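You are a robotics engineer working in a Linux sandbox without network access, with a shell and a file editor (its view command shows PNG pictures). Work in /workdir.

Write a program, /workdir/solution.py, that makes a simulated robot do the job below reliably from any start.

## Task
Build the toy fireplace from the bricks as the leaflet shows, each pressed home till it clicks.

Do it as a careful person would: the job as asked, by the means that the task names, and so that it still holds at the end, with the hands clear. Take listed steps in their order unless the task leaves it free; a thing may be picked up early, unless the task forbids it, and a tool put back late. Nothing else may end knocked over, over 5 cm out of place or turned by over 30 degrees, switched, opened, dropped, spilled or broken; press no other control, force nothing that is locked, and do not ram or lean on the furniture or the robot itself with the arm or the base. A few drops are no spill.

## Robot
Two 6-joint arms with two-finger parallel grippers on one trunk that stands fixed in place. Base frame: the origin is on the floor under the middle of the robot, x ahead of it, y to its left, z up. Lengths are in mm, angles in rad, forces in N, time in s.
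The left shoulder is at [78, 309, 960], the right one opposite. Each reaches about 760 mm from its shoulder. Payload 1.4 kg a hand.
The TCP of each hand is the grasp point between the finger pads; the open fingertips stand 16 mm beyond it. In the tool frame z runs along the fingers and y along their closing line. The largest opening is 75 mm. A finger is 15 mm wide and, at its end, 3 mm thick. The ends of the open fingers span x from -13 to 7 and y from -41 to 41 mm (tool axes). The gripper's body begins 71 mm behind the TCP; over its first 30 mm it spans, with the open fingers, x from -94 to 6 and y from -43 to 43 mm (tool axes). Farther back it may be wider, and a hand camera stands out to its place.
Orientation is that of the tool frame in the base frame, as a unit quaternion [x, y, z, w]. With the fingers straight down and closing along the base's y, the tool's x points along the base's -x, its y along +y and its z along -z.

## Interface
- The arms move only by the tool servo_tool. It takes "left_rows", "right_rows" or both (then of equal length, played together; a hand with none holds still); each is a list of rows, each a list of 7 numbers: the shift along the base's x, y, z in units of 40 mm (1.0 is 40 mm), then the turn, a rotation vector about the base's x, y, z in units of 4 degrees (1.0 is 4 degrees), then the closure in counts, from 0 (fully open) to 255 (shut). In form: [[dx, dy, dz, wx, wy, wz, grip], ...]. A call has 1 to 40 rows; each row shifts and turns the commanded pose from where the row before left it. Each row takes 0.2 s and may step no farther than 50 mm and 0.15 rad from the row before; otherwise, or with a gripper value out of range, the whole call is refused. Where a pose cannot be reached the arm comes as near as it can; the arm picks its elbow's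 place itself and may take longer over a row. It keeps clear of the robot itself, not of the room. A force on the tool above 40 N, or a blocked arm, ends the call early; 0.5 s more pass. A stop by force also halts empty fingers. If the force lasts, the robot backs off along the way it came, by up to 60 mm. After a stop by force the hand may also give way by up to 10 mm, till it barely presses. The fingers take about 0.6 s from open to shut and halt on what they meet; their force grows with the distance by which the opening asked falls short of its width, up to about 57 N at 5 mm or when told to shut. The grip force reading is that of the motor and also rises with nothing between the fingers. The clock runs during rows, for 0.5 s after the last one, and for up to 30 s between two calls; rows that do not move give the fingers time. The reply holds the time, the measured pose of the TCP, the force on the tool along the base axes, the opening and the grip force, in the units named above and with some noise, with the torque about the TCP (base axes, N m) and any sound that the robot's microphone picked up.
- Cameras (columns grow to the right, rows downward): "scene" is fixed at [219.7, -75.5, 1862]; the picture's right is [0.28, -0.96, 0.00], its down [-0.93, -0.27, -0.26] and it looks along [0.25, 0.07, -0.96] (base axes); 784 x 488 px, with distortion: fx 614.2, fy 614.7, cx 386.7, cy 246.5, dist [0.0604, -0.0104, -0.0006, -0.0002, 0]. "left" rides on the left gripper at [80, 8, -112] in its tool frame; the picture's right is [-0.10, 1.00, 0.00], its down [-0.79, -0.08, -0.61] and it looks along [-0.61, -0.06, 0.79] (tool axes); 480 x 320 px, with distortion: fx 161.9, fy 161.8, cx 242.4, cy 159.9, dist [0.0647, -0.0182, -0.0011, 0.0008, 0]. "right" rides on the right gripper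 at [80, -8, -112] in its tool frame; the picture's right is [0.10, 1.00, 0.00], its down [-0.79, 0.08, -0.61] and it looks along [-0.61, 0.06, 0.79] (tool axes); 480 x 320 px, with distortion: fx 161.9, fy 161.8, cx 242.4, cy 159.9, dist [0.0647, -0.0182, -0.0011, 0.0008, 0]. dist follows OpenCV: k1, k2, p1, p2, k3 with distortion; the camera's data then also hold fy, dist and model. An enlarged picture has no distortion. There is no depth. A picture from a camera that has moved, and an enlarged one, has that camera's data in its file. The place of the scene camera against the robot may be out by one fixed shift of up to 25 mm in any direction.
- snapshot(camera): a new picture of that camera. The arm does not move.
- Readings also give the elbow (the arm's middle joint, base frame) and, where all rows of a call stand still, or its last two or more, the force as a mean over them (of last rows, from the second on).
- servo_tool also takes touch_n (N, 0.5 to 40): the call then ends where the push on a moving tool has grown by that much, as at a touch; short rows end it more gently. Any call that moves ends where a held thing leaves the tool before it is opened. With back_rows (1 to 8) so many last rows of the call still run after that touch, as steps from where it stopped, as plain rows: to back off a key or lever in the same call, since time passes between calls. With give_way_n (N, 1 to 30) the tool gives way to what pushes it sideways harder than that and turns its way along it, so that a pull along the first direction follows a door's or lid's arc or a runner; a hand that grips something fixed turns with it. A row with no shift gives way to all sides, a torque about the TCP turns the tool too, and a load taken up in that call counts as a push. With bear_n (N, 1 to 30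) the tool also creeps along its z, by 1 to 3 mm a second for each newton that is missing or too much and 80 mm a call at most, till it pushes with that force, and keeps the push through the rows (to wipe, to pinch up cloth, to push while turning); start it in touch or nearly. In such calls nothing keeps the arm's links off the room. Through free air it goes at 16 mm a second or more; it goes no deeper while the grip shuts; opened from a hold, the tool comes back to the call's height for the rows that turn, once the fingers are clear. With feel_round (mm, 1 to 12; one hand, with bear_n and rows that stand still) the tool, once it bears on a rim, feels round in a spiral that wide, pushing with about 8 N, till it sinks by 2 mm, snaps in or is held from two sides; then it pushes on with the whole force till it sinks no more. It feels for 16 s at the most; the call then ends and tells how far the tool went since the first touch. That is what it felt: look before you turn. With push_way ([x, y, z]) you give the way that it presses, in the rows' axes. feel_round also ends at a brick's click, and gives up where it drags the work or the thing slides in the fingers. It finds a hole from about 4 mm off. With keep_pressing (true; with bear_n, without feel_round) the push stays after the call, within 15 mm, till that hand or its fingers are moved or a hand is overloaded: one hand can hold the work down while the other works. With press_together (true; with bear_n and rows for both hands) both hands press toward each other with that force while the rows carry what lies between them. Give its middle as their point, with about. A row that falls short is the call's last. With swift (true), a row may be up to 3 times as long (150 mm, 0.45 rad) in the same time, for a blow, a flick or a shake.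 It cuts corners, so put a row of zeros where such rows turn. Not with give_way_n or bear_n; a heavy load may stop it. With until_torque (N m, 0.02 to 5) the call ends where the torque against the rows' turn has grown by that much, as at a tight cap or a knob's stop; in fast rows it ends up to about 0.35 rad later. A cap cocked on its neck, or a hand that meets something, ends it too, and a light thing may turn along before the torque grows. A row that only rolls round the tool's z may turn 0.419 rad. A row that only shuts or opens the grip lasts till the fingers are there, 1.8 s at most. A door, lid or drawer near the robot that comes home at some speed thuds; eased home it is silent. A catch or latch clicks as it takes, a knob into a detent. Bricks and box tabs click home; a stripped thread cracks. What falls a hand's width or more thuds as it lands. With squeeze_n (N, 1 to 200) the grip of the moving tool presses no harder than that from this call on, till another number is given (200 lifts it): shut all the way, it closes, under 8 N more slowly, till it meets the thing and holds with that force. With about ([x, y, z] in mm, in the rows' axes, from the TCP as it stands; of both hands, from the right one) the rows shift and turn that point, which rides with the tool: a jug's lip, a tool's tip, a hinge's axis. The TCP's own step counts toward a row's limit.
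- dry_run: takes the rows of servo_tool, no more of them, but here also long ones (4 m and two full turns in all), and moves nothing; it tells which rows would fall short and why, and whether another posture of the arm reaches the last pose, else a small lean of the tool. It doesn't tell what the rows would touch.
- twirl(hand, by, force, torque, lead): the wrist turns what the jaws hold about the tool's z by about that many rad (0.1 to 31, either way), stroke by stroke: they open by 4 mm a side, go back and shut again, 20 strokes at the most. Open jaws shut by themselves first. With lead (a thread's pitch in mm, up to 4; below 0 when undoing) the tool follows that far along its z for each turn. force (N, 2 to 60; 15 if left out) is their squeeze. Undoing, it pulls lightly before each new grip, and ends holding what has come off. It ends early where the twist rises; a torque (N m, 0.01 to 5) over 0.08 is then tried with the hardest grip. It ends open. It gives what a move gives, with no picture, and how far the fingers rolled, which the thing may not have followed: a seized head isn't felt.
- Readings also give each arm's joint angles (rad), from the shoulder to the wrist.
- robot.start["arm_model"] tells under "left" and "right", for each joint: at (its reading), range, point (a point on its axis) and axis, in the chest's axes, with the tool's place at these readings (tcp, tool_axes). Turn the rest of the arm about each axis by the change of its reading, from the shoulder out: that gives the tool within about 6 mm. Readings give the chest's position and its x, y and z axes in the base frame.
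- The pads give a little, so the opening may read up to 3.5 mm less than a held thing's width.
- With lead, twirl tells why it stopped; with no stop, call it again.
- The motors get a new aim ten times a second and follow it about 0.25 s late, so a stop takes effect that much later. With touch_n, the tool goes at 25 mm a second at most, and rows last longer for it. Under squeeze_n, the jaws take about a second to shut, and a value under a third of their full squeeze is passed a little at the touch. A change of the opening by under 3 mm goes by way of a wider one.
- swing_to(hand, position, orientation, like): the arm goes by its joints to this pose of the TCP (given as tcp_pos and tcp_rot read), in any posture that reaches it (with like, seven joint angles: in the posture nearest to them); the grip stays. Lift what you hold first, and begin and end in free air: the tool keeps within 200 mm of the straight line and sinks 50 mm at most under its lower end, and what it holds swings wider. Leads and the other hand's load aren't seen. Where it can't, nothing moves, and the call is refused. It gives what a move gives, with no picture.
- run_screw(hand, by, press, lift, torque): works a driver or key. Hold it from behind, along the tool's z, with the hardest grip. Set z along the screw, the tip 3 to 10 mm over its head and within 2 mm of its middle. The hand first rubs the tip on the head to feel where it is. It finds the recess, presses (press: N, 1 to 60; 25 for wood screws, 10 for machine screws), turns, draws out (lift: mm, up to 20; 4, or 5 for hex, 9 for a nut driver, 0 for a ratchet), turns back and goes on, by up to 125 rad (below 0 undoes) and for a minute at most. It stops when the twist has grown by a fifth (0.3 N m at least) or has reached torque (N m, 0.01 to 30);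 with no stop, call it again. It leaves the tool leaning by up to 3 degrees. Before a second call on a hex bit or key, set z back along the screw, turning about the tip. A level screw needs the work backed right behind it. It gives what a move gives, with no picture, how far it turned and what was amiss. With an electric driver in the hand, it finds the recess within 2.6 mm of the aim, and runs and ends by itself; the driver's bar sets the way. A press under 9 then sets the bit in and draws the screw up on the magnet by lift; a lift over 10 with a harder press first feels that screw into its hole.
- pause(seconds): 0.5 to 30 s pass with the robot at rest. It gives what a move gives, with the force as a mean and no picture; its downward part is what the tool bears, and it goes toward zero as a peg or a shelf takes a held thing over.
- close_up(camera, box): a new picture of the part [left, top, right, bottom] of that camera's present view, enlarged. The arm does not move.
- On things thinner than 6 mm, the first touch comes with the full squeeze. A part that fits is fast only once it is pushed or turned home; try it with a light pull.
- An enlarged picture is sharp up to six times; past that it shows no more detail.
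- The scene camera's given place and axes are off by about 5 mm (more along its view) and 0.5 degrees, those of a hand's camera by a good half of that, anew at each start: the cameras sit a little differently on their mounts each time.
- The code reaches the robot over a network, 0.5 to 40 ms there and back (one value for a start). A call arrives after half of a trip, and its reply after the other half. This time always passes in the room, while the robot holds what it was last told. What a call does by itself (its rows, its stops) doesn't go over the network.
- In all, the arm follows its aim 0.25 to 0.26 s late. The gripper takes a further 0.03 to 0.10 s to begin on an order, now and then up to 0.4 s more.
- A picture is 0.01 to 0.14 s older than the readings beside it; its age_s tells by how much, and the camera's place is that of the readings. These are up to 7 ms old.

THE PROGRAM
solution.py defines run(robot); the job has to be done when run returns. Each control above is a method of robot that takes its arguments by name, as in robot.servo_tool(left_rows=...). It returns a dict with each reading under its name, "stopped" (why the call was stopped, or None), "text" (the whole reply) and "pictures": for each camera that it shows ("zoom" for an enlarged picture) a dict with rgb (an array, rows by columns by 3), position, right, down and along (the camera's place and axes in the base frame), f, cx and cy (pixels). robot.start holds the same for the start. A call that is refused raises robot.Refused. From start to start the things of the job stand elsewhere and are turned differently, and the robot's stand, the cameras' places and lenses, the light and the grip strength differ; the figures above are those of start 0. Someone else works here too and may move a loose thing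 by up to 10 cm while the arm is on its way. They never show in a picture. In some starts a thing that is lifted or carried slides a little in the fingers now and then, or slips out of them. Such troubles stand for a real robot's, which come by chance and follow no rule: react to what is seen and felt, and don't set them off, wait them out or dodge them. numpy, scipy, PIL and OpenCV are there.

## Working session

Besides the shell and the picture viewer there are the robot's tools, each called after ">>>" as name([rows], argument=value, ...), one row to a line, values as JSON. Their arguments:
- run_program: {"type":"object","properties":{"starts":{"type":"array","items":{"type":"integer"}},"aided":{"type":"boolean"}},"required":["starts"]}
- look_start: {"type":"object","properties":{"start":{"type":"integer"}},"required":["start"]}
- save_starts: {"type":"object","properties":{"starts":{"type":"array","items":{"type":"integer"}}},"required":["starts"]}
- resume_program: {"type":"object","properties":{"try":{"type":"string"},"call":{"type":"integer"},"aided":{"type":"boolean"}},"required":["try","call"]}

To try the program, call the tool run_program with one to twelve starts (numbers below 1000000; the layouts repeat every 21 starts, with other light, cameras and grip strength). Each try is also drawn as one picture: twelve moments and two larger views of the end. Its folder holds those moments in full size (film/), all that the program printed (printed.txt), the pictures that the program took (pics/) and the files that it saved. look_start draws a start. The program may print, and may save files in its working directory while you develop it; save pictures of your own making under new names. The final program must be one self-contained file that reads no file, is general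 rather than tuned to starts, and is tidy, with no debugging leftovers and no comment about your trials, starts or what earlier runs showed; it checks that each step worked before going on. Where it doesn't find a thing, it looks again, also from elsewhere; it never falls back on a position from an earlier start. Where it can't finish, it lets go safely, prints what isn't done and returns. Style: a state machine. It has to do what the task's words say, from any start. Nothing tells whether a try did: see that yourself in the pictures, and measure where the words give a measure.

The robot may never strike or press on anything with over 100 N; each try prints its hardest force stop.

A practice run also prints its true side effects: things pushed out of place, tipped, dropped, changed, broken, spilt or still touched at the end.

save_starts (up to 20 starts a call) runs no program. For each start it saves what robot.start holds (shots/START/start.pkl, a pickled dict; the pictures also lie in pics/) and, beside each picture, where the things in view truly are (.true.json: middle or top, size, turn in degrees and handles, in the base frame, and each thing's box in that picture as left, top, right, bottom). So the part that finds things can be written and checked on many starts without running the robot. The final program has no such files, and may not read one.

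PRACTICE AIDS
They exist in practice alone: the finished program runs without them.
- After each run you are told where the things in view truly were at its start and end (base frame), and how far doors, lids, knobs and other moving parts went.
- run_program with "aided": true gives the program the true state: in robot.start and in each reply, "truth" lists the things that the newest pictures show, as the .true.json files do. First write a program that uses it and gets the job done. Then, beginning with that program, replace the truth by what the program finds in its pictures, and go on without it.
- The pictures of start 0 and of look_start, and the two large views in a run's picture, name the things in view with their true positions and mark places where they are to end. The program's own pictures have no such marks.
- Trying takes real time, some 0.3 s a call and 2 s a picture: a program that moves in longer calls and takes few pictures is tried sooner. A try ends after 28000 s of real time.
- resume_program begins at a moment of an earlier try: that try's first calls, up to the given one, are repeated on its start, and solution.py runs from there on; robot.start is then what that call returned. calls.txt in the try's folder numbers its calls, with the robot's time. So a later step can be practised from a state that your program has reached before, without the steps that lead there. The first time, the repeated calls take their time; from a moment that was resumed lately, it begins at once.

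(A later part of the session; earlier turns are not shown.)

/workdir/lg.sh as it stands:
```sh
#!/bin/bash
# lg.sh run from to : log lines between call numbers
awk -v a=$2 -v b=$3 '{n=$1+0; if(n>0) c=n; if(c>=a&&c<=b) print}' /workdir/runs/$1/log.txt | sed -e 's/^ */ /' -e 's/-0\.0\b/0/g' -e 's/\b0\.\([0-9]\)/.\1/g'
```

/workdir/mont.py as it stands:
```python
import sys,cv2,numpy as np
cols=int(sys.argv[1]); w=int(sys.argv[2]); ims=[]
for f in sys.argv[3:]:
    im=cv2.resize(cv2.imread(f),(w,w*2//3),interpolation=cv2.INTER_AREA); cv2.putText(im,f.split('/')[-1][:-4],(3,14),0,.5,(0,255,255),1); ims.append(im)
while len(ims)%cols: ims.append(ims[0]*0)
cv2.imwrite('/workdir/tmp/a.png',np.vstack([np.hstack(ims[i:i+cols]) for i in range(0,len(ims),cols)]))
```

>>> run_program(starts=[41,43,44,45,48,49,50,51,52,53,54,55])

```text
start 41: the program ran to its end; ended at 1297 s after 815 calls; force stops 0; side effects: none; picture: runs/034_start41/film.png
truly, at the start (base frame, mm): green base plate middle [490.0, -156.0, 745.0], turned -97.0 degrees; black one-by-four brick middle [353.0, -135.0, 752.0], turned -160.0 degrees; black one-by-four brick middle [612.0, -346.0, 752.0], turned -70.0 degrees; orange two-by-two sloped brick middle [409.0, -307.0, 752.0], turned 13.0 degrees; beige two-by-three building plate middle [566.0, -15.0, 745.0], turned -28.0 degrees; beige two-by-three building plate middle [350.0, -239.0, 745.0], turned 72.0 degrees; red two-by-two brick middle [464.0, 117.0, 752.0], turned -99.0 degrees; red two-by-two brick middle [391.0, -71.0, 752.0], turned 121.0 degrees; red two-by-two brick middle [380.0, 71.0, 752.0], turned -152.0 degrees; red two-by-two brick middle [331.0, -529.0, 752.0], turned 7.0 degrees; white two-by-six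 arch brick middle [302.0, -372.0, 752.0], turned -86.0 degrees; white one-by-two brick middle [611.0, -217.0, 752.0], turned 79.0 degrees; white one-by-two brick middle [416.0, 217.0, 752.0], turned -127.0 degrees; brown two-by-four building plate middle [486.0, -2.0, 745.0], turned 13.0 degrees; brown two-by-four building plate middle [611.0, -131.0, 745.0], turned -7.0 degrees; grey two-by-two sloped brick middle [445.0, -392.0, 752.0], turned -92.0 degrees
truly, at the end (base frame, mm): green base plate middle [492.0, -140.0, 745.0], turned -98.0 degrees; black one-by-four brick middle [452.0, -134.0, 758.0], turned -98.0 degrees; black one-by-four brick middle [453.0, -134.0, 777.0], turned 82.0 degrees; orange two-by-two sloped brick middle [476.0, -138.0, 758.0], turned -8.0 degrees; beige two-by-three building plate middle [504.0, -166.0, 752.0], turned 82.0 degrees; beige two-by-three building plate middle [511.0, -119.0, 752.0], turned 82.0 degrees; red two-by-two brick middle [483.0, -90.0, 777.0], turned -98.0 degrees; red two-by-two brick middle [469.0, -185.0, 758.0], turned 82.0 degrees; red two-by-two brick middle [483.0, -90.0, 758.0], turned 172.0 degrees; red two-by-two brick middle [469.0, -185.0, 777.0], turned -8.0 degrees; white two-by-six arch brick middle [476.0, -138.0, 797.0], turned -98.0 degrees; white one-by-two brick middle [468.0, -193.0, 797.0], turned 172.0 degrees; white one-by-two brick middle [484.0, -82.0, 797.0], turned 172.0 degrees; brown two-by-four building plate middle [472.0, -170.0, 809.0], turned 82.0 degrees; brown two-by-four building plate middle [481.0, -106.0, 809.0], turned 82.0 degrees; grey two-by-two sloped brick middle [474.0, -154.0, 822.0], turned -98.0 degrees
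built 19 latched 19 finished True calls 815 real 1875

start 43: the program ran to its end; ended at 1052 s after 710 calls; force stops 0; side effects: none; picture: runs/034_start43/film.png
truly, at the start (base frame, mm): green base plate middle [524.0, -258.0, 745.0], turned -167.0 degrees; black one-by-four brick middle [374.0, 268.0, 752.0], turned 6.0 degrees; black one-by-four brick middle [410.0, -378.0, 752.0], turned -111.0 degrees; orange two-by-two sloped brick middle [472.0, -659.0, 752.0], turned 0.0 degrees; beige two-by-three building plate middle [566.0, 19.0, 745.0], turned -16.0 degrees; beige two-by-three building plate middle [580.0, -463.0, 745.0], turned 5.0 degrees; red two-by-two brick middle [469.0, 183.0, 752.0], turned -135.0 degrees; red two-by-two brick middle [412.0, -21.0, 752.0], turned 85.0 degrees; red two-by-two brick middle [408.0, 52.0, 752.0], turned 20.0 degrees; red two-by-two brick middle [587.0, -378.0, 752.0], turned -105.0 degrees; white two-by-six arch brick middle [347.0, -509.0, 752.0], turned 83.0 degrees; white one-by-two brick middle [376.0, -304.0, 752.0], turned -18.0 degrees; white one-by-two brick middle [559.0, -65.0, 752.0], turned 48.0 degrees; brown two-by-four building plate middle [375.0, -237.0, 745.0], turned -152.0 degrees; brown two-by-four building plate middle [503.0, -131.0, 745.0], turned 84.0 degrees; grey two-by-two sloped brick middle [494.0, -501.0, 752.0], turned -179.0 degrees
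truly, at the end (base frame, mm): green base plate middle [518.0, -253.0, 745.0], turned -166.0 degrees; black one-by-four brick middle [528.0, -292.0, 777.0], turned 14.0 degrees; black one-by-four brick middle [528.0, -292.0, 758.0], turned 14.0 degrees; orange two-by-two sloped brick middle [522.0, -268.0, 758.0], turned 104.0 degrees; beige two-by-three building plate middle [538.0, -232.0, 752.0], turned 14.0 degrees; beige two-by-three building plate middle [491.0, -243.0, 752.0], turned 14.0 degrees; red two-by-two brick middle [475.0, -280.0, 777.0], turned -166.0 degrees; red two-by-two brick middle [569.0, -257.0, 758.0], turned -166.0 degrees; red two-by-two brick middle [475.0, -280.0, 758.0], turned 14.0 degrees; red two-by-two brick middle [569.0, -257.0, 777.0], turned -76.0 degrees; white two-by-six arch brick middle [522.0, -268.0, 797.0], turned -166.0 degrees; white one-by-two brick middle [577.0, -255.0, 796.0], turned 104.0 degrees; white one-by-two brick middle [468.0, -282.0, 797.0], turned -76.0 degrees; brown two-by-four building plate middle [553.0, -261.0, 809.0], turned -166.0 degrees; brown two-by-four building plate middle [491.0, -276.0, 809.0], turned 14.0 degrees; grey two-by-two sloped brick middle [507.0, -272.0, 822.0], turned -166.0 degrees
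built 19 latched 19 finished True calls 710 real 1499

start 44: the program ran to its end; ended at 1222 s after 784 calls; force stops 0; side effects: none; picture: runs/034_start44/film.png
truly, at the start (base frame, mm): green base plate middle [531.0, -170.0, 745.0], turned -89.0 degrees; black one-by-four brick middle [405.0, 37.0, 752.0], turned 88.0 degrees; black one-by-four brick middle [539.0, -359.0, 752.0], turned -106.0 degrees; orange two-by-two sloped brick middle [475.0, -375.0, 752.0], turned 86.0 degrees; beige two-by-three building plate middle [491.0, -30.0, 745.0], turned 4.0 degrees; beige two-by-three building plate middle [423.0, -45.0, 745.0], turned 90.0 degrees; red two-by-two brick middle [708.0, 96.0, 752.0], turned -79.0 degrees; red two-by-two brick middle [463.0, 301.0, 752.0], turned -17.0 degrees; red two-by-two brick middle [590.0, 37.0, 752.0], turned 1.0 degrees; red two-by-two brick middle [621.0, -210.0, 752.0], turned 72.0 degrees; white two-by-six arch brick middle [371.0, -365.0, 752.0], turned -115.0 degrees; white one-by-two brick middle [381.0, -262.0, 752.0], turned 137.0 degrees; white one-by-two brick middle [650.0, -35.0, 752.0], turned -167.0 degrees; brown two-by-four building plate middle [426.0, 214.0, 745.0], turned -38.0 degrees; brown two-by-four building plate middle [406.0, -151.0, 745.0], turned -64.0 degrees; grey two-by-two sloped brick middle [454.0, -485.0, 752.0], turned -26.0 degrees
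truly, at the end (base frame, mm): green base plate middle [530.0, -177.0, 745.0], turned -88.0 degrees; black one-by-four brick middle [570.0, -176.0, 777.0], turned -88.0 degrees; black one-by-four brick middle [570.0, -176.0, 758.0], turned -88.0 degrees; orange two-by-two sloped brick middle [546.0, -176.0, 758.0], turned -178.0 degrees; beige two-by-three building plate middle [513.0, -154.0, 752.0], turned 92.0 degrees; beige two-by-three building plate middle [515.0, -202.0, 752.0], turned 92.0 degrees; red two-by-two brick middle [548.0, -224.0, 777.0], turned 2.0 degrees; red two-by-two brick middle [548.0, -224.0, 758.0], turned -88.0 degrees; red two-by-two brick middle [544.0, -128.0, 777.0], turned 92.0 degrees; red two-by-two brick middle [545.0, -128.0, 758.0], turned 92.0 degrees; white two-by-six arch brick middle [546.0, -176.0, 796.0], turned -88.0 degrees; white one-by-two brick middle [544.0, -121.0, 796.0], turned 2.0 degrees; white one-by-two brick middle [548.0, -232.0, 796.0], turned -178.0 degrees; brown two-by-four building plate middle [547.0, -208.0, 809.0], turned -88.0 degrees; brown two-by-four building plate middle [545.0, -144.0, 809.0], turned -88.0 degrees; grey two-by-two sloped brick middle [546.0, -160.0, 822.0], turned 92.0 degrees
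built 19 latched 19 finished True calls 784 real 1643

start 45: the program ran to its end; ended at 1201 s after 756 calls; force stops 0; side effects: none; picture: runs/034_start45/film.png
truly, at the start (base frame, mm): green base plate middle [506.0, -114.0, 745.0], turned 97.0 degrees; black one-by-four brick middle [689.0, 91.0, 752.0], turned 13.0 degrees; black one-by-four brick middle [404.0, -231.0, 752.0], turned -67.0 degrees; orange two-by-two sloped brick middle [374.0, -543.0, 752.0], turned 51.0 degrees; beige two-by-three building plate middle [562.0, 113.0, 745.0], turned 146.0 degrees; beige two-by-three building plate middle [504.0, -548.0, 745.0], turned 65.0 degrees; red two-by-two brick middle [485.0, 170.0, 752.0], turned -47.0 degrees; red two-by-two brick middle [569.0, 216.0, 752.0], turned -173.0 degrees; red two-by-two brick middle [557.0, 299.0, 752.0], turned -21.0 degrees; red two-by-two brick middle [425.0, -426.0, 752.0], turned -35.0 degrees; white two-by-six arch brick middle [540.0, -313.0, 752.0], turned -160.0 degrees; white one-by-two brick middle [397.0, -155.0, 752.0], turned -112.0 degrees; white one-by-two brick middle [408.0, -85.0, 752.0], turned 168.0 degrees; brown two-by-four building plate middle [466.0, 247.0, 745.0], turned -80.0 degrees; brown two-by-four building plate middle [608.0, -36.0, 745.0], turned -105.0 degrees; grey two-by-two sloped brick middle [417.0, -364.0, 752.0], turned -104.0 degrees
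truly, at the end (base frame, mm): green base plate middle [496.0, -111.0, 745.0], turned 96.0 degrees; black one-by-four brick middle [536.0, -107.0, 777.0], turned -84.0 degrees; black one-by-four brick middle [536.0, -107.0, 758.0], turned -84.0 degrees; orange two-by-two sloped brick middle [512.0, -110.0, 758.0], turned -174.0 degrees; beige two-by-three building plate middle [478.0, -89.0, 752.0], turned -84.0 degrees; beige two-by-three building plate middle [483.0, -137.0, 752.0], turned 96.0 degrees; red two-by-two brick middle [517.0, -158.0, 758.0], turned -84.0 degrees; red two-by-two brick middle [507.0, -62.0, 777.0], turned -174.0 degrees; red two-by-two brick middle [517.0, -158.0, 777.0], turned -84.0 degrees; red two-by-two brick middle [507.0, -62.0, 758.0], turned 6.0 degrees; white two-by-six arch brick middle [512.0, -110.0, 797.0], turned -84.0 degrees; white one-by-two brick middle [506.0, -54.0, 796.0], turned -174.0 degrees; white one-by-two brick middle [518.0, -166.0, 797.0], turned 6.0 degrees; brown two-by-four building plate middle [515.0, -142.0, 809.0], turned 96.0 degrees; brown two-by-four building plate middle [509.0, -78.0, 809.0], turned -84.0 degrees; grey two-by-two sloped brick middle [514.0, -126.0, 822.0], turned -84.0 degrees
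built 19 latched 19 finished True calls 756 real 1620

start 48: the program ran to its end; ended at 1167 s after 753 calls; force stops 0; side effects: none; picture: runs/034_start48/film.png
truly, at the start (base frame, mm): green base plate middle [483.0, -186.0, 745.0], turned -92.0 degrees; black one-by-four brick middle [426.0, -22.0, 752.0], turned 95.0 degrees; black one-by-four brick middle [512.0, -345.0, 752.0], turned 8.0 degrees; orange two-by-two sloped brick middle [323.0, -244.0, 752.0], turned 98.0 degrees; beige two-by-three building plate middle [338.0, -46.0, 745.0], turned 178.0 degrees; beige two-by-three building plate middle [491.0, -473.0, 745.0], turned -122.0 degrees; red two-by-two brick middle [405.0, 330.0, 752.0], turned -64.0 degrees; red two-by-two brick middle [454.0, 108.0, 752.0], turned 18.0 degrees; red two-by-two brick middle [555.0, 126.0, 752.0], turned 76.0 degrees; red two-by-two brick middle [308.0, -299.0, 752.0], turned -144.0 degrees; white two-by-six arch brick middle [380.0, -336.0, 752.0], turned 70.0 degrees; white one-by-two brick middle [585.0, -302.0, 752.0], turned -4.0 degrees; white one-by-two brick middle [558.0, -64.0, 752.0], turned 147.0 degrees; brown two-by-four building plate middle [590.0, -151.0, 745.0], turned 83.0 degrees; brown two-by-four building plate middle [369.0, 133.0, 745.0], turned -23.0 degrees; grey two-by-two sloped brick middle [427.0, -481.0, 752.0], turned -12.0 degrees
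truly, at the end (base frame, mm): green base plate middle [478.0, -180.0, 745.0], turned -91.0 degrees; black one-by-four brick middle [518.0, -181.0, 758.0], turned -91.0 degrees; black one-by-four brick middle [518.0, -181.0, 777.0], turned -91.0 degrees; orange two-by-two sloped brick middle [494.0, -181.0, 758.0], turned 179.0 degrees; beige two-by-three building plate middle [462.0, -156.0, 752.0], turned 89.0 degrees; beige two-by-three building plate middle [461.0, -204.0, 752.0], turned 89.0 degrees; red two-by-two brick middle [494.0, -133.0, 777.0], turned -91.0 degrees; red two-by-two brick middle [493.0, -229.0, 758.0], turned -1.0 degrees; red two-by-two brick middle [493.0, -229.0, 777.0], turned -1.0 degrees; red two-by-two brick middle [494.0, -133.0, 758.0], turned -1.0 degrees; white two-by-six arch brick middle [494.0, -181.0, 796.0], turned 89.0 degrees; white one-by-two brick middle [495.0, -125.0, 796.0], turned 179.0 degrees; white one-by-two brick middle [493.0, -237.0, 796.0], turned 179.0 degrees; brown two-by-four building plate middle [493.0, -213.0, 809.0], turned 89.0 degrees; brown two-by-four building plate middle [494.0, -149.0, 809.0], turned 89.0 degrees; grey two-by-two sloped brick middle [494.0, -197.0, 822.0], turned -91.0 degrees
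built 19 latched 19 finished True calls 753 real 1628

start 49: the program ran to its end; ended at 1126 s after 701 calls; force stops 0; side effects: none; picture: runs/034_start49/film.png
truly, at the start (base frame, mm): green base plate middle [549.0, 90.0, 745.0], turned -93.0 degrees; black one-by-four brick middle [383.0, 31.0, 752.0], turned 164.0 degrees; black one-by-four brick middle [551.0, -290.0, 752.0], turned 30.0 degrees; orange two-by-two sloped brick middle [481.0, -250.0, 752.0], turned 97.0 degrees; beige two-by-three building plate middle [471.0, 269.0, 745.0], turned 63.0 degrees; beige two-by-three building plate middle [337.0, -331.0, 745.0], turned -134.0 degrees; red two-by-two brick middle [600.0, 376.0, 752.0], turned -94.0 degrees; red two-by-two brick middle [311.0, -2.0, 752.0], turned 109.0 degrees; red two-by-two brick middle [388.0, 290.0, 752.0], turned -92.0 degrees; red two-by-two brick middle [403.0, -165.0, 752.0], turned 92.0 degrees; white two-by-six arch brick middle [331.0, -219.0, 752.0], turned -104.0 degrees; white one-by-two brick middle [399.0, -80.0, 752.0], turned -165.0 degrees; white one-by-two brick middle [395.0, 413.0, 752.0], turned -9.0 degrees; brown two-by-four building plate middle [510.0, 443.0, 745.0], turned -4.0 degrees; brown two-by-four building plate middle [391.0, 158.0, 745.0], turned 52.0 degrees; grey two-by-two sloped brick middle [428.0, -441.0, 752.0], turned -167.0 degrees
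truly, at the end (base frame, mm): green base plate middle [483.0, 147.0, 745.0], turned -93.0 degrees; black one-by-four brick middle [522.0, 145.0, 758.0], turned -93.0 degrees; black one-by-four brick middle [522.0, 145.0, 777.0], turned 87.0 degrees; orange two-by-two sloped brick middle [498.0, 146.0, 758.0], turned 177.0 degrees; beige two-by-three building plate middle [468.0, 172.0, 752.0], turned 87.0 degrees; beige two-by-three building plate middle [465.0, 124.0, 752.0], turned 87.0 degrees; red two-by-two brick middle [501.0, 194.0, 777.0], turned 177.0 degrees; red two-by-two brick middle [501.0, 194.0, 758.0], turned 177.0 degrees; red two-by-two brick middle [496.0, 99.0, 758.0], turned -93.0 degrees; red two-by-two brick middle [496.0, 99.0, 777.0], turned -93.0 degrees; white two-by-six arch brick middle [499.0, 146.0, 796.0], turned 87.0 degrees; white one-by-two brick middle [502.0, 202.0, 796.0], turned -4.0 degrees; white one-by-two brick middle [495.0, 91.0, 796.0], turned -3.0 degrees; brown two-by-four building plate middle [497.0, 115.0, 809.0], turned -93.0 degrees; brown two-by-four building plate middle [500.0, 178.0, 809.0], turned -93.0 degrees; grey two-by-two sloped brick middle [500.0, 162.0, 822.0], turned 87.0 degrees
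built 19 latched 19 finished True calls 701 real 1521

start 50: the program ran to its end; ended at 936 s after 635 calls; force stops 0; side effects: none; picture: runs/034_start50/film.png
truly, at the start (base frame, mm): green base plate middle [391.0, -15.0, 745.0], turned -90.0 degrees; black one-by-four brick middle [363.0, 436.0, 752.0], turned 23.0 degrees; black one-by-four brick middle [397.0, -333.0, 752.0], turned 27.0 degrees; orange two-by-two sloped brick middle [295.0, -110.0, 752.0], turned -78.0 degrees; beige two-by-three building plate middle [485.0, 27.0, 745.0], turned 25.0 degrees; beige two-by-three building plate middle [486.0, -153.0, 745.0], turned -83.0 degrees; red two-by-two brick middle [348.0, 254.0, 752.0], turned 29.0 degrees; red two-by-two brick middle [519.0, 261.0, 752.0], turned 8.0 degrees; red two-by-two brick middle [565.0, 341.0, 752.0], turned 68.0 degrees; red two-by-two brick middle [234.0, -114.0, 752.0], turned 107.0 degrees; white two-by-six arch brick middle [360.0, -251.0, 752.0], turned 152.0 degrees; white one-by-two brick middle [507.0, -387.0, 752.0], turned -102.0 degrees; white one-by-two brick middle [499.0, 130.0, 752.0], turned 159.0 degrees; brown two-by-four building plate middle [412.0, 136.0, 745.0], turned -68.0 degrees; brown two-by-four building plate middle [249.0, 159.0, 745.0], turned -48.0 degrees; grey two-by-two sloped brick middle [244.0, -294.0, 752.0], turned -84.0 degrees
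truly, at the end (base frame, mm): green base plate middle [386.0, -17.0, 745.0], turned -89.0 degrees; black one-by-four brick middle [346.0, -17.0, 758.0], turned -90.0 degrees; black one-by-four brick middle [346.0, -17.0, 777.0], turned 90.0 degrees; orange two-by-two sloped brick middle [370.0, -17.0, 758.0], turned 1.0 degrees; beige two-by-three building plate middle [402.0, 7.0, 752.0], turned -89.0 degrees; beige two-by-three building plate middle [402.0, -41.0, 752.0], turned -89.0 degrees; red two-by-two brick middle [370.0, 31.0, 758.0], turned 91.0 degrees; red two-by-two brick middle [370.0, -65.0, 758.0], turned 0.0 degrees; red two-by-two brick middle [370.0, -65.0, 777.0], turned 0.0 degrees; red two-by-two brick middle [370.0, 31.0, 777.0], turned -89.0 degrees; white two-by-six arch brick middle [370.0, -17.0, 796.0], turned -90.0 degrees; white one-by-two brick middle [370.0, -73.0, 797.0], turned -180.0 degrees; white one-by-two brick middle [370.0, 39.0, 797.0], turned 1.0 degrees; brown two-by-four building plate middle [370.0, -49.0, 809.0], turned -90.0 degrees; brown two-by-four building plate middle [370.0, 15.0, 809.0], turned -90.0 degrees; grey two-by-two sloped brick middle [370.0, -33.0, 822.0], turned -90.0 degrees
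built 19 latched 19 finished True calls 635 real 1355

start 51: the program ran to its end; ended at 1247 s after 806 calls; force stops 0; side effects: none; picture: runs/034_start51/film.png
truly, at the start (base frame, mm): green base plate middle [548.0, -183.0, 745.0], turned -108.0 degrees; black one-by-four brick middle [440.0, 319.0, 752.0], turned -100.0 degrees; black one-by-four brick middle [628.0, -434.0, 752.0], turned -87.0 degrees; orange two-by-two sloped brick middle [565.0, -526.0, 752.0], turned 4.0 degrees; beige two-by-three building plate middle [405.0, 181.0, 745.0], turned -153.0 degrees; beige two-by-three building plate middle [484.0, -49.0, 745.0], turned -171.0 degrees; red two-by-two brick middle [626.0, -52.0, 752.0], turned 4.0 degrees; red two-by-two brick middle [604.0, 219.0, 752.0], turned -132.0 degrees; red two-by-two brick middle [424.0, 97.0, 752.0], turned 111.0 degrees; red two-by-two brick middle [493.0, -487.0, 752.0], turned -115.0 degrees; white two-by-six arch brick middle [472.0, -348.0, 752.0], turned 54.0 degrees; white one-by-two brick middle [650.0, -124.0, 752.0], turned -50.0 degrees; white one-by-two brick middle [573.0, -29.0, 752.0], turned -140.0 degrees; brown two-by-four building plate middle [498.0, 31.0, 745.0], turned -55.0 degrees; brown two-by-four building plate middle [684.0, 94.0, 745.0], turned -143.0 degrees; grey two-by-two sloped brick middle [583.0, -334.0, 752.0], turned 83.0 degrees
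truly, at the end (base frame, mm): green base plate middle [501.0, -207.0, 745.0], turned -108.0 degrees; black one-by-four brick middle [463.0, -195.0, 758.0], turned 72.0 degrees; black one-by-four brick middle [463.0, -195.0, 777.0], turned -108.0 degrees; orange two-by-two sloped brick middle [486.0, -202.0, 758.0], turned -18.0 degrees; beige two-by-three building plate middle [523.0, -189.0, 752.0], turned -108.0 degrees; beige two-by-three building plate middle [508.0, -235.0, 752.0], turned 72.0 degrees; red two-by-two brick middle [500.0, -157.0, 777.0], turned 72.0 degrees; red two-by-two brick middle [470.0, -248.0, 777.0], turned -108.0 degrees; red two-by-two brick middle [501.0, -157.0, 758.0], turned 72.0 degrees; red two-by-two brick middle [471.0, -248.0, 758.0], turned -18.0 degrees; white two-by-six arch brick middle [485.0, -202.0, 796.0], turned 72.0 degrees; white one-by-two brick middle [503.0, -149.0, 797.0], turned -18.0 degrees; white one-by-two brick middle [468.0, -255.0, 797.0], turned 162.0 degrees; brown two-by-four building plate middle [475.0, -232.0, 809.0], turned -108.0 degrees; brown two-by-four building plate middle [495.0, -172.0, 809.0], turned 72.0 degrees; grey two-by-two sloped brick middle [490.0, -187.0, 822.0], turned 72.0 degrees
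built 19 latched 19 finished True calls 806 real 1685

start 52: the program ran to its end; ended at 1115 s after 717 calls; force stops 0; side effects: none; picture: runs/034_start52/film.png
truly, at the start (base frame, mm): green base plate middle [552.0, -141.0, 745.0], turned 98.0 degrees; black one-by-four brick middle [622.0, 60.0, 752.0], turned 134.0 degrees; black one-by-four brick middle [412.0, -514.0, 752.0], turned -135.0 degrees; orange two-by-two sloped brick middle [447.0, -263.0, 752.0], turned -129.0 degrees; beige two-by-three building plate middle [459.0, 279.0, 745.0], turned 39.0 degrees; beige two-by-three building plate middle [673.0, -99.0, 745.0], turned 113.0 degrees; red two-by-two brick middle [478.0, 44.0, 752.0], turned -175.0 degrees; red two-by-two brick middle [377.0, 43.0, 752.0], turned 29.0 degrees; red two-by-two brick middle [460.0, 109.0, 752.0], turned 131.0 degrees; red two-by-two brick middle [627.0, -307.0, 752.0], turned 78.0 degrees; white two-by-six arch brick middle [521.0, -421.0, 752.0], turned 87.0 degrees; white one-by-two brick middle [478.0, -316.0, 752.0], turned 173.0 degrees; white one-by-two brick middle [393.0, 374.0, 752.0], turned -178.0 degrees; brown two-by-four building plate middle [574.0, 177.0, 745.0], turned 95.0 degrees; brown two-by-four building plate middle [551.0, 32.0, 745.0], turned 96.0 degrees; grey two-by-two sloped brick middle [487.0, -512.0, 752.0], turned -132.0 degrees
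truly, at the end (base frame, mm): green base plate middle [502.0, -141.0, 745.0], turned 97.0 degrees; black one-by-four brick middle [542.0, -137.0, 777.0], turned 97.0 degrees; black one-by-four brick middle [542.0, -137.0, 758.0], turned -83.0 degrees; orange two-by-two sloped brick middle [518.0, -140.0, 758.0], turned -173.0 degrees; beige two-by-three building plate middle [484.0, -119.0, 752.0], turned -83.0 degrees; beige two-by-three building plate middle [489.0, -167.0, 752.0], turned 97.0 degrees; red two-by-two brick middle [524.0, -187.0, 758.0], turned -173.0 degrees; red two-by-two brick middle [513.0, -92.0, 758.0], turned 97.0 degrees; red two-by-two brick middle [524.0, -187.0, 777.0], turned 97.0 degrees; red two-by-two brick middle [513.0, -92.0, 777.0], turned 96.0 degrees; white two-by-six arch brick middle [518.0, -140.0, 796.0], turned 97.0 degrees; white one-by-two brick middle [512.0, -84.0, 797.0], turned -173.0 degrees; white one-by-two brick middle [524.0, -195.0, 796.0], turned 6.0 degrees; brown two-by-four building plate middle [514.0, -108.0, 809.0], turned -83.0 degrees; brown two-by-four building plate middle [522.0, -171.0, 809.0], turned 97.0 degrees; grey two-by-two sloped brick middle [520.0, -155.0, 822.0], turned -83.0 degrees
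built 19 latched 19 finished True calls 717 real 1564

start 53: the program ran to its end; ended at 1077 s after 671 calls; force stops 0; side effects: none; picture: runs/034_start53/film.png
truly, at the start (base frame, mm): green base plate middle [473.0, -53.0, 745.0], turned 159.0 degrees; black one-by-four brick middle [425.0, -177.0, 752.0], turned 178.0 degrees; black one-by-four brick middle [333.0, -158.0, 752.0], turned 120.0 degrees; orange two-by-two sloped brick middle [558.0, -277.0, 752.0], turned 3.0 degrees; beige two-by-three building plate middle [521.0, -177.0, 745.0], turned -17.0 degrees; beige two-by-three building plate middle [352.0, -534.0, 745.0], turned 130.0 degrees; red two-by-two brick middle [336.0, -47.0, 752.0], turned 38.0 degrees; red two-by-two brick middle [415.0, 143.0, 752.0], turned -49.0 degrees; red two-by-two brick middle [512.0, 114.0, 752.0], turned -138.0 degrees; red two-by-two brick middle [457.0, -333.0, 752.0], turned -156.0 degrees; white two-by-six arch brick middle [481.0, -458.0, 752.0], turned -132.0 degrees; white one-by-two brick middle [549.0, -337.0, 752.0], turned 23.0 degrees; white one-by-two brick middle [521.0, 187.0, 752.0], turned -1.0 degrees; brown two-by-four building plate middle [548.0, 298.0, 745.0], turned 121.0 degrees; brown two-by-four building plate middle [379.0, -296.0, 745.0], turned 176.0 degrees; grey two-by-two sloped brick middle [618.0, -344.0, 752.0], turned 23.0 degrees
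truly, at the end (base frame, mm): green base plate middle [431.0, -23.0, 745.0], turned 143.0 degrees; black one-by-four brick middle [407.0, -55.0, 758.0], turned -37.0 degrees; black one-by-four brick middle [407.0, -55.0, 777.0], turned -37.0 degrees; orange two-by-two sloped brick middle [421.0, -36.0, 758.0], turned 53.0 degrees; beige two-by-three building plate middle [460.0, -24.0, 752.0], turned -36.0 degrees; beige two-by-three building plate middle [421.0, 4.0, 752.0], turned -36.0 degrees; red two-by-two brick middle [460.0, -64.0, 758.0], turned 53.0 degrees; red two-by-two brick middle [383.0, -7.0, 758.0], turned 53.0 degrees; red two-by-two brick middle [383.0, -7.0, 777.0], turned -37.0 degrees; red two-by-two brick middle [460.0, -64.0, 777.0], turned -127.0 degrees; white two-by-six arch brick middle [421.0, -36.0, 796.0], turned -37.0 degrees; white one-by-two brick middle [466.0, -69.0, 797.0], turned 53.0 degrees; white one-by-two brick middle [376.0, -3.0, 797.0], turned -127.0 degrees; brown two-by-four building plate middle [396.0, -17.0, 809.0], turned 143.0 degrees; brown two-by-four building plate middle [447.0, -55.0, 809.0], turned 143.0 degrees; grey two-by-two sloped brick middle [408.0, -26.0, 822.0], turned 143.0 degrees
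built 19 latched 19 finished True calls 671 real 1530

start 54: the program ran to its end; ended at 1171 s after 743 calls; force stops 0; side effects: none; picture: runs/034_start54/film.png
truly, at the start (base frame, mm): green base plate middle [547.0, -202.0, 745.0], turned -91.0 degrees; black one-by-four brick middle [532.0, 239.0, 752.0], turned 14.0 degrees; black one-by-four brick middle [395.0, -424.0, 752.0], turned -28.0 degrees; orange two-by-two sloped brick middle [483.0, -591.0, 752.0], turned 168.0 degrees; beige two-by-three building plate middle [704.0, 220.0, 745.0], turned -5.0 degrees; beige two-by-three building plate middle [449.0, -256.0, 745.0], turned 174.0 degrees; red two-by-two brick middle [381.0, 33.0, 752.0], turned 59.0 degrees; red two-by-two brick middle [535.0, -23.0, 752.0], turned -31.0 degrees; red two-by-two brick middle [527.0, -87.0, 752.0], turned -2.0 degrees; red two-by-two brick middle [567.0, -342.0, 752.0], turned 125.0 degrees; white two-by-six arch brick middle [678.0, -237.0, 752.0], turned -146.0 degrees; white one-by-two brick middle [368.0, -542.0, 752.0], turned -79.0 degrees; white one-by-two brick middle [731.0, 43.0, 752.0], turned 163.0 degrees; brown two-by-four building plate middle [494.0, 51.0, 745.0], turned 118.0 degrees; brown two-by-four building plate middle [386.0, -184.0, 745.0], turned -107.0 degrees; grey two-by-two sloped brick middle [641.0, -363.0, 752.0], turned -155.0 degrees
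truly, at the end (base frame, mm): green base plate middle [530.0, -230.0, 745.0], turned -89.0 degrees; black one-by-four brick middle [570.0, -229.0, 777.0], turned -89.0 degrees; black one-by-four brick middle [570.0, -229.0, 758.0], turned -89.0 degrees; orange two-by-two sloped brick middle [546.0, -229.0, 758.0], turned -179.0 degrees; beige two-by-three building plate middle [514.0, -206.0, 752.0], turned -89.0 degrees; beige two-by-three building plate middle [514.0, -254.0, 752.0], turned -89.0 degrees; red two-by-two brick middle [546.0, -277.0, 758.0], turned 1.0 degrees; red two-by-two brick middle [547.0, -277.0, 777.0], turned 91.0 degrees; red two-by-two brick middle [545.0, -181.0, 758.0], turned 1.0 degrees; red two-by-two brick middle [545.0, -181.0, 777.0], turned -179.0 degrees; white two-by-six arch brick middle [546.0, -229.0, 796.0], turned 91.0 degrees; white one-by-two brick middle [545.0, -173.0, 797.0], turned -179.0 degrees; white one-by-two brick middle [547.0, -285.0, 796.0], turned 1.0 degrees; brown two-by-four building plate middle [546.0, -261.0, 809.0], turned 91.0 degrees; brown two-by-four building plate middle [546.0, -197.0, 809.0], turned 91.0 degrees; grey two-by-two sloped brick middle [546.0, -245.0, 822.0], turned -89.0 degrees
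built 19 latched 19 finished True calls 743 real 1646

start 55: the program ran to its end; ended at 1204 s after 770 calls; force stops 0; side effects: none; picture: runs/034_start55/film.png
truly, at the start (base frame, mm): green base plate middle [486.0, -8.0, 745.0], turned 125.0 degrees; black one-by-four brick middle [411.0, 336.0, 752.0], turned -4.0 degrees; black one-by-four brick middle [524.0, -385.0, 752.0], turned 5.0 degrees; orange two-by-two sloped brick middle [363.0, -54.0, 752.0], turned -141.0 degrees; beige two-by-three building plate middle [678.0, -13.0, 745.0], turned 92.0 degrees; beige two-by-three building plate middle [485.0, -327.0, 745.0], turned -92.0 degrees; red two-by-two brick middle [675.0, 310.0, 752.0], turned -172.0 degrees; red two-by-two brick middle [646.0, 99.0, 752.0], turned -164.0 degrees; red two-by-two brick middle [432.0, 157.0, 752.0], turned 100.0 degrees; red two-by-two brick middle [616.0, -86.0, 752.0], turned -162.0 degrees; white two-by-six arch brick middle [502.0, -189.0, 752.0], turned -87.0 degrees; white one-by-two brick middle [600.0, -318.0, 752.0], turned 98.0 degrees; white one-by-two brick middle [557.0, 121.0, 752.0], turned -179.0 degrees; brown two-by-four building plate middle [550.0, 346.0, 745.0], turned 107.0 degrees; brown two-by-four building plate middle [565.0, 210.0, 745.0], turned -46.0 degrees; grey two-by-two sloped brick middle [693.0, -275.0, 752.0], turned -86.0 degrees
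truly, at the end (base frame, mm): green base plate middle [449.0, -10.0, 745.0], turned 123.0 degrees; black one-by-four brick middle [415.0, -32.0, 777.0], turned -58.0 degrees; black one-by-four brick middle [415.0, -32.0, 758.0], turned 123.0 degrees; orange two-by-two sloped brick middle [436.0, -19.0, 758.0], turned 33.0 degrees; beige two-by-three building plate middle [475.0, -22.0, 752.0], turned 122.0 degrees; beige two-by-three building plate middle [450.0, 18.0, 752.0], turned -58.0 degrees; red two-by-two brick middle [461.0, -59.0, 777.0], turned 123.0 degrees; red two-by-two brick middle [410.0, 22.0, 777.0], turned -147.0 degrees; red two-by-two brick middle [461.0, -59.0, 758.0], turned 33.0 degrees; red two-by-two brick middle [410.0, 22.0, 758.0], turned -147.0 degrees; white two-by-six arch brick middle [436.0, -19.0, 796.0], turned 122.0 degrees; white one-by-two brick middle [466.0, -66.0, 797.0], turned 32.0 degrees; white one-by-two brick middle [406.0, 28.0, 797.0], turned 33.0 degrees; brown two-by-four building plate middle [419.0, 8.0, 809.0], turned -58.0 degrees; brown two-by-four building plate middle [453.0, -46.0, 809.0], turned -58.0 degrees; grey two-by-two sloped brick middle [427.0, -5.0, 822.0], turned 122.0 degrees
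built 19 latched 19 finished True calls 770 real 1676
```

```bash
cd /workdir; cp -r src src034; ./st.py 034 | grep -v "is built" | cut -c1-330; for s in 41 43 44 45 48 49 50 51 52 53 54 55; do ls runs/034_start$s/*_model.jpg | tail -1; done > tmp/l.txt; ./py mont.py 4 400 $(cat tmp/l.txt)
```

```text
034_start41 whi~: bro~: bla:P bla~: bla:npOR ora:pR bei:|P bei~: bei:! bei:|P red:OP red:pr|P red:P red~: red:pR whi~: whi:nnP whi:P whi:P bro:nnP bro:pnP gre:nP gre~: gre:P yel~: yel:nP yel~: yel:n gre:P
      298 !! PICK: the beige 2x3 plate is not where it was
034_start43 bla:nP bla~: bla:nP ora~: ora:P bei:|P bei~: bei:|nP red:P red:P red:P red~: red:nnP whi:nP whi:P whi~: whi:PO| bro:P bro:P gre:P gre:PO| gre:P yel:n yel~: yel:P
034_start44 red~: gre~: red~:K bla:P bla:P ora:P bei:|P bei:n|nP red:P red~: red:P red~: red:nP red~: red:P whi:P whi:P whi~: whi:P bro:nP bro~: bro:P gre:OpR gre:P yel~: yel:n yel~: yel:T! yel~: yel:P gre:nP
      704 !! CARRY: stopped in row 19 (right hand): the held thing left the tool; the commanded pose is now the measured one
034_start45 gre~:! bro~: bla~:K gre~:K gre~: bla:P bla~: bla:P ora:nP bei:|P bei~: bei:|P red:nnnP red~: red:P red~: red:P red~: red:P whi:nP whi:nP whi:P bro:pnnnP bro~: bro:P gre:P gre:pR yel:n gre~: gre:P yel:P
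      89 !! PICK: the grey 2x2 brick is not where it was
034_start48 bro~:! bro~: bla:P bla:P ora:P bei:|P bei:|P red:nP red:P red~: red:pnpnpnpnP red~: red:P whi:P whi:P whi:OP bro:Onpr|pr|pr|pr|pr| bro:nP gre:pOr| gre:pR gre:P yel:n yel~: yel:P
      87 !! PICK: the brown 2x4 plate is not where it was
034_start49 gre~:D gre~:K bla:P bla~: bla:P ora~: ora:P bei:n|P bei~: bei:|P red:P red:P red:P red~: red:P whi:P whi~: whi:P whi:P bro:P bro:P gre~: gre:nP gre~: gre:P yel:P yel:nP gre~: gre:P
034_start50 bla:nP bla:nP ora:!nP bei:|P bei:|P red:P red:P red:P red:P whi:P whi:nP whi~: whi:P bro:nP bro:P gre:nnnP gre:pR gre:nP yel:nP yel:P
      161 !! CARRY: the base plate is not where it was
034_start51 gre~:D whi~: bro~:K bla~: bla:nnP bla~: bla:P ora~: ora:OpR bei:|P bei~: bei:|P red:npnP red:P red~: red:nP red~: red:nnP whi~: whi:P whi:P whi~: whi:P bro~: bro:P bro~: bro:P gre:P gre:nnpR gre:P yel~: yel:P yel~: yel:nn
034_start52 gre~: gre~:D bei~: bla:P bla~: bla:P ora:P bei:|P bei~: bei:n|P red:P red:P red:nP red:P whi:P whi:nnnpnP whi~: whi:P bro~: bro:nP bro~: bro:P gre:pnpnP gre:pR yel:nP gre:P yel~: yel:P
034_start53 gre~:D bla:nP bla:nP ora~: ora:P bei:n|P bei:|P red:P red:pnP red:P red:nP whi:P whi:! whi:nP whi:P bro:P bro:nP gre:pnpnP gre~: gre:P yel:npnnn gre:P yel:nn
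      402 !! PICK: the white arch is not where it was
034_start54 gre~:D yel~: whi~:K bla:nP bla~: bla:P ora:P bei:n|P bei~: bei:nn|nP red:nP whi~: red:P red:nP red:nP whi:P whi:nnP whi~: whi:nP bro:P bro~: bro:nP gre:nP gre~: gre:npR yel:nP yel:nn gre:nnP
034_start55 gre~:D gre~:D bei~:K bei~: bla:P bla:nP ora:nnP bei:|P bei~: bei:|P red:nnP red~: red:P red~: red:nP red~: red:nP whi:pnnP whi:P whi~: whi:nP bro:P bro:nP gre:P gre~: gre:pR gre:P yel:P yel:P
```

View /workdir/tmp/a.png

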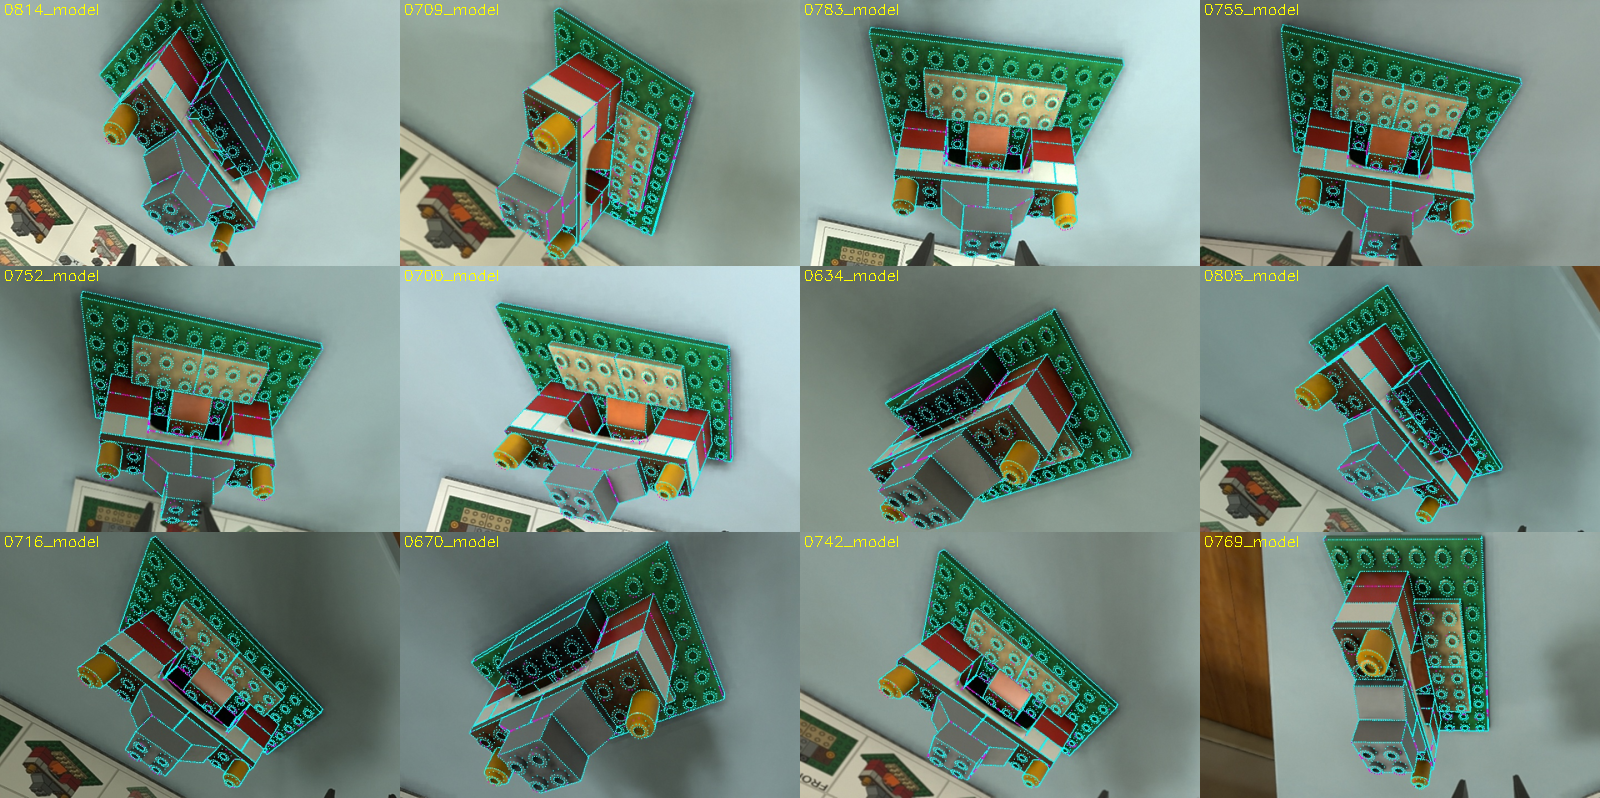

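```bash
cd /workdir && grep -n "=====\|heard\|push\|rock\|MEND" runs/034_start48/log.txt | sed -n '/===== 11 /,/===== 15 /p' | cut -c1-140; ./lg.sh 034_start44 700 745 | grep -v "sight" | cut -c1-170; ls runs/034_start50/film | tail -3
```

```text
283:===== 11 white 1x2 brick right spin 90 tilt 20 [-0.0 -3.5 11.9] [548 -65 -34] GOAL
295:    play 466 right ['heard: click, pop, click']
296:    466 push 12 ['click']
301:===== 12 brown 2x4 plate right spin 0 tilt 0 [0.0 0.0 3.0] [355 132 156] GOAL
305:    play 477 right ['heard: pop']
316:    493 push 12 []
318:    495 rock 12 []
327:    509 push 12 []
329:    511 rock 12 []
338:    524 push 12 []
340:    526 rock 12 []
349:    540 push 12 []
351:    542 rock 12 []
356:546 CHOOSE -> MEND
357:546 MEND -> PRESS
362:    555 push 12 []
364:    557 rock 12 []
369:561 CHOOSE -> MEND
370:561 MEND -> PRESS
379:===== 13 brown 2x4 plate right spin 0 tilt 20 [0.0 0.0 5.4] [601 -401 30] GOAL
392:    594 push 14 ['click']
397:===== 14 grey sloped brick right spin 0 tilt 0 [0.0 0.0 9.5] [382 -624 -153] GOAL
408:    616 push 14 []
410:    play 618 right ['heard: click, pop']
411:    618 rock 14 []
424:===== 15 grey sloped brick right spin 0 tilt 0 [0.0 0.0 9.5] [412 -487 -13] GOAL
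 703 PICK -> CARRY
 play 704 right ['heard: thud', 'stopped in row 19 (right hand): the held thing left the tool; the commanded pose is now the measured one']
 704 CARRY -> None
 !! CARRY: stopped in row 19 (right hand): the held thing left the tool; the commanded pose is now the measured one
 706 RECOVER -> CHOOSE
 706 CHOOSE -> SEARCH
 710 any ['yellow round brick'] [371 -139 751] [.89] h -2.6 yellow round brick [369.6 -143.0 748.6] lean 91 True
 710 SEARCH -> CHOOSE
 loose 2 missing [] doubts ['[402 -11]', '[888 -428]', '[707 -379]', '[650 -175]', '[590 -2]', '[714 53]', '[453 172]']
 710 CHOOSE -> PICK
 ===== 17 yellow round brick right spin 0 tilt 0 [-1.7 .0 8.6] [365 -133 92] [460 -416 89]
 fallen: w 15 tool 31>40 piece 91>20
 720 PICK -> TUMBLE
 722 hand [.81] [-.6 -.1 .7 -.7 -.6 -.2] w 14.7
 725 TUMBLE -> CHOOSE
 725 CHOOSE -> SEARCH
 729 id [473 -414] ('yellow round brick', '[464.3 -409.5 740.9 .0]')
 729 SEARCH -> CHOOSE
 loose 2 missing [] doubts ['[402 -11]', '[888 -428]', '[707 -379]', '[650 -175]', '[590 -2]', '[714 53]', '[453 172]']
 729 CHOOSE -> PICK
 ===== 17 yellow round brick right spin 0 tilt 0 [-1.5 .0 9.5] [464 -410 0] GOAL
 739 PICK -> CARRY
 741 hand [.78] [.7 -.1 .4 -.4 .0 .1] w 14.6
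 742 model [.86] [526.4 -188.5 741.0] -88.9
 745 gauge [.85 .87] [-.03 -.34 10.87] [-.2 -.2 -.2] F 1 [526.9 -189.0 741.3] -88.9 H [.7 -.1 .3 -.3 .0 .1]
 745 CARRY -> SEAT
09_724s.png
10_815s.png
11_936s.png
```

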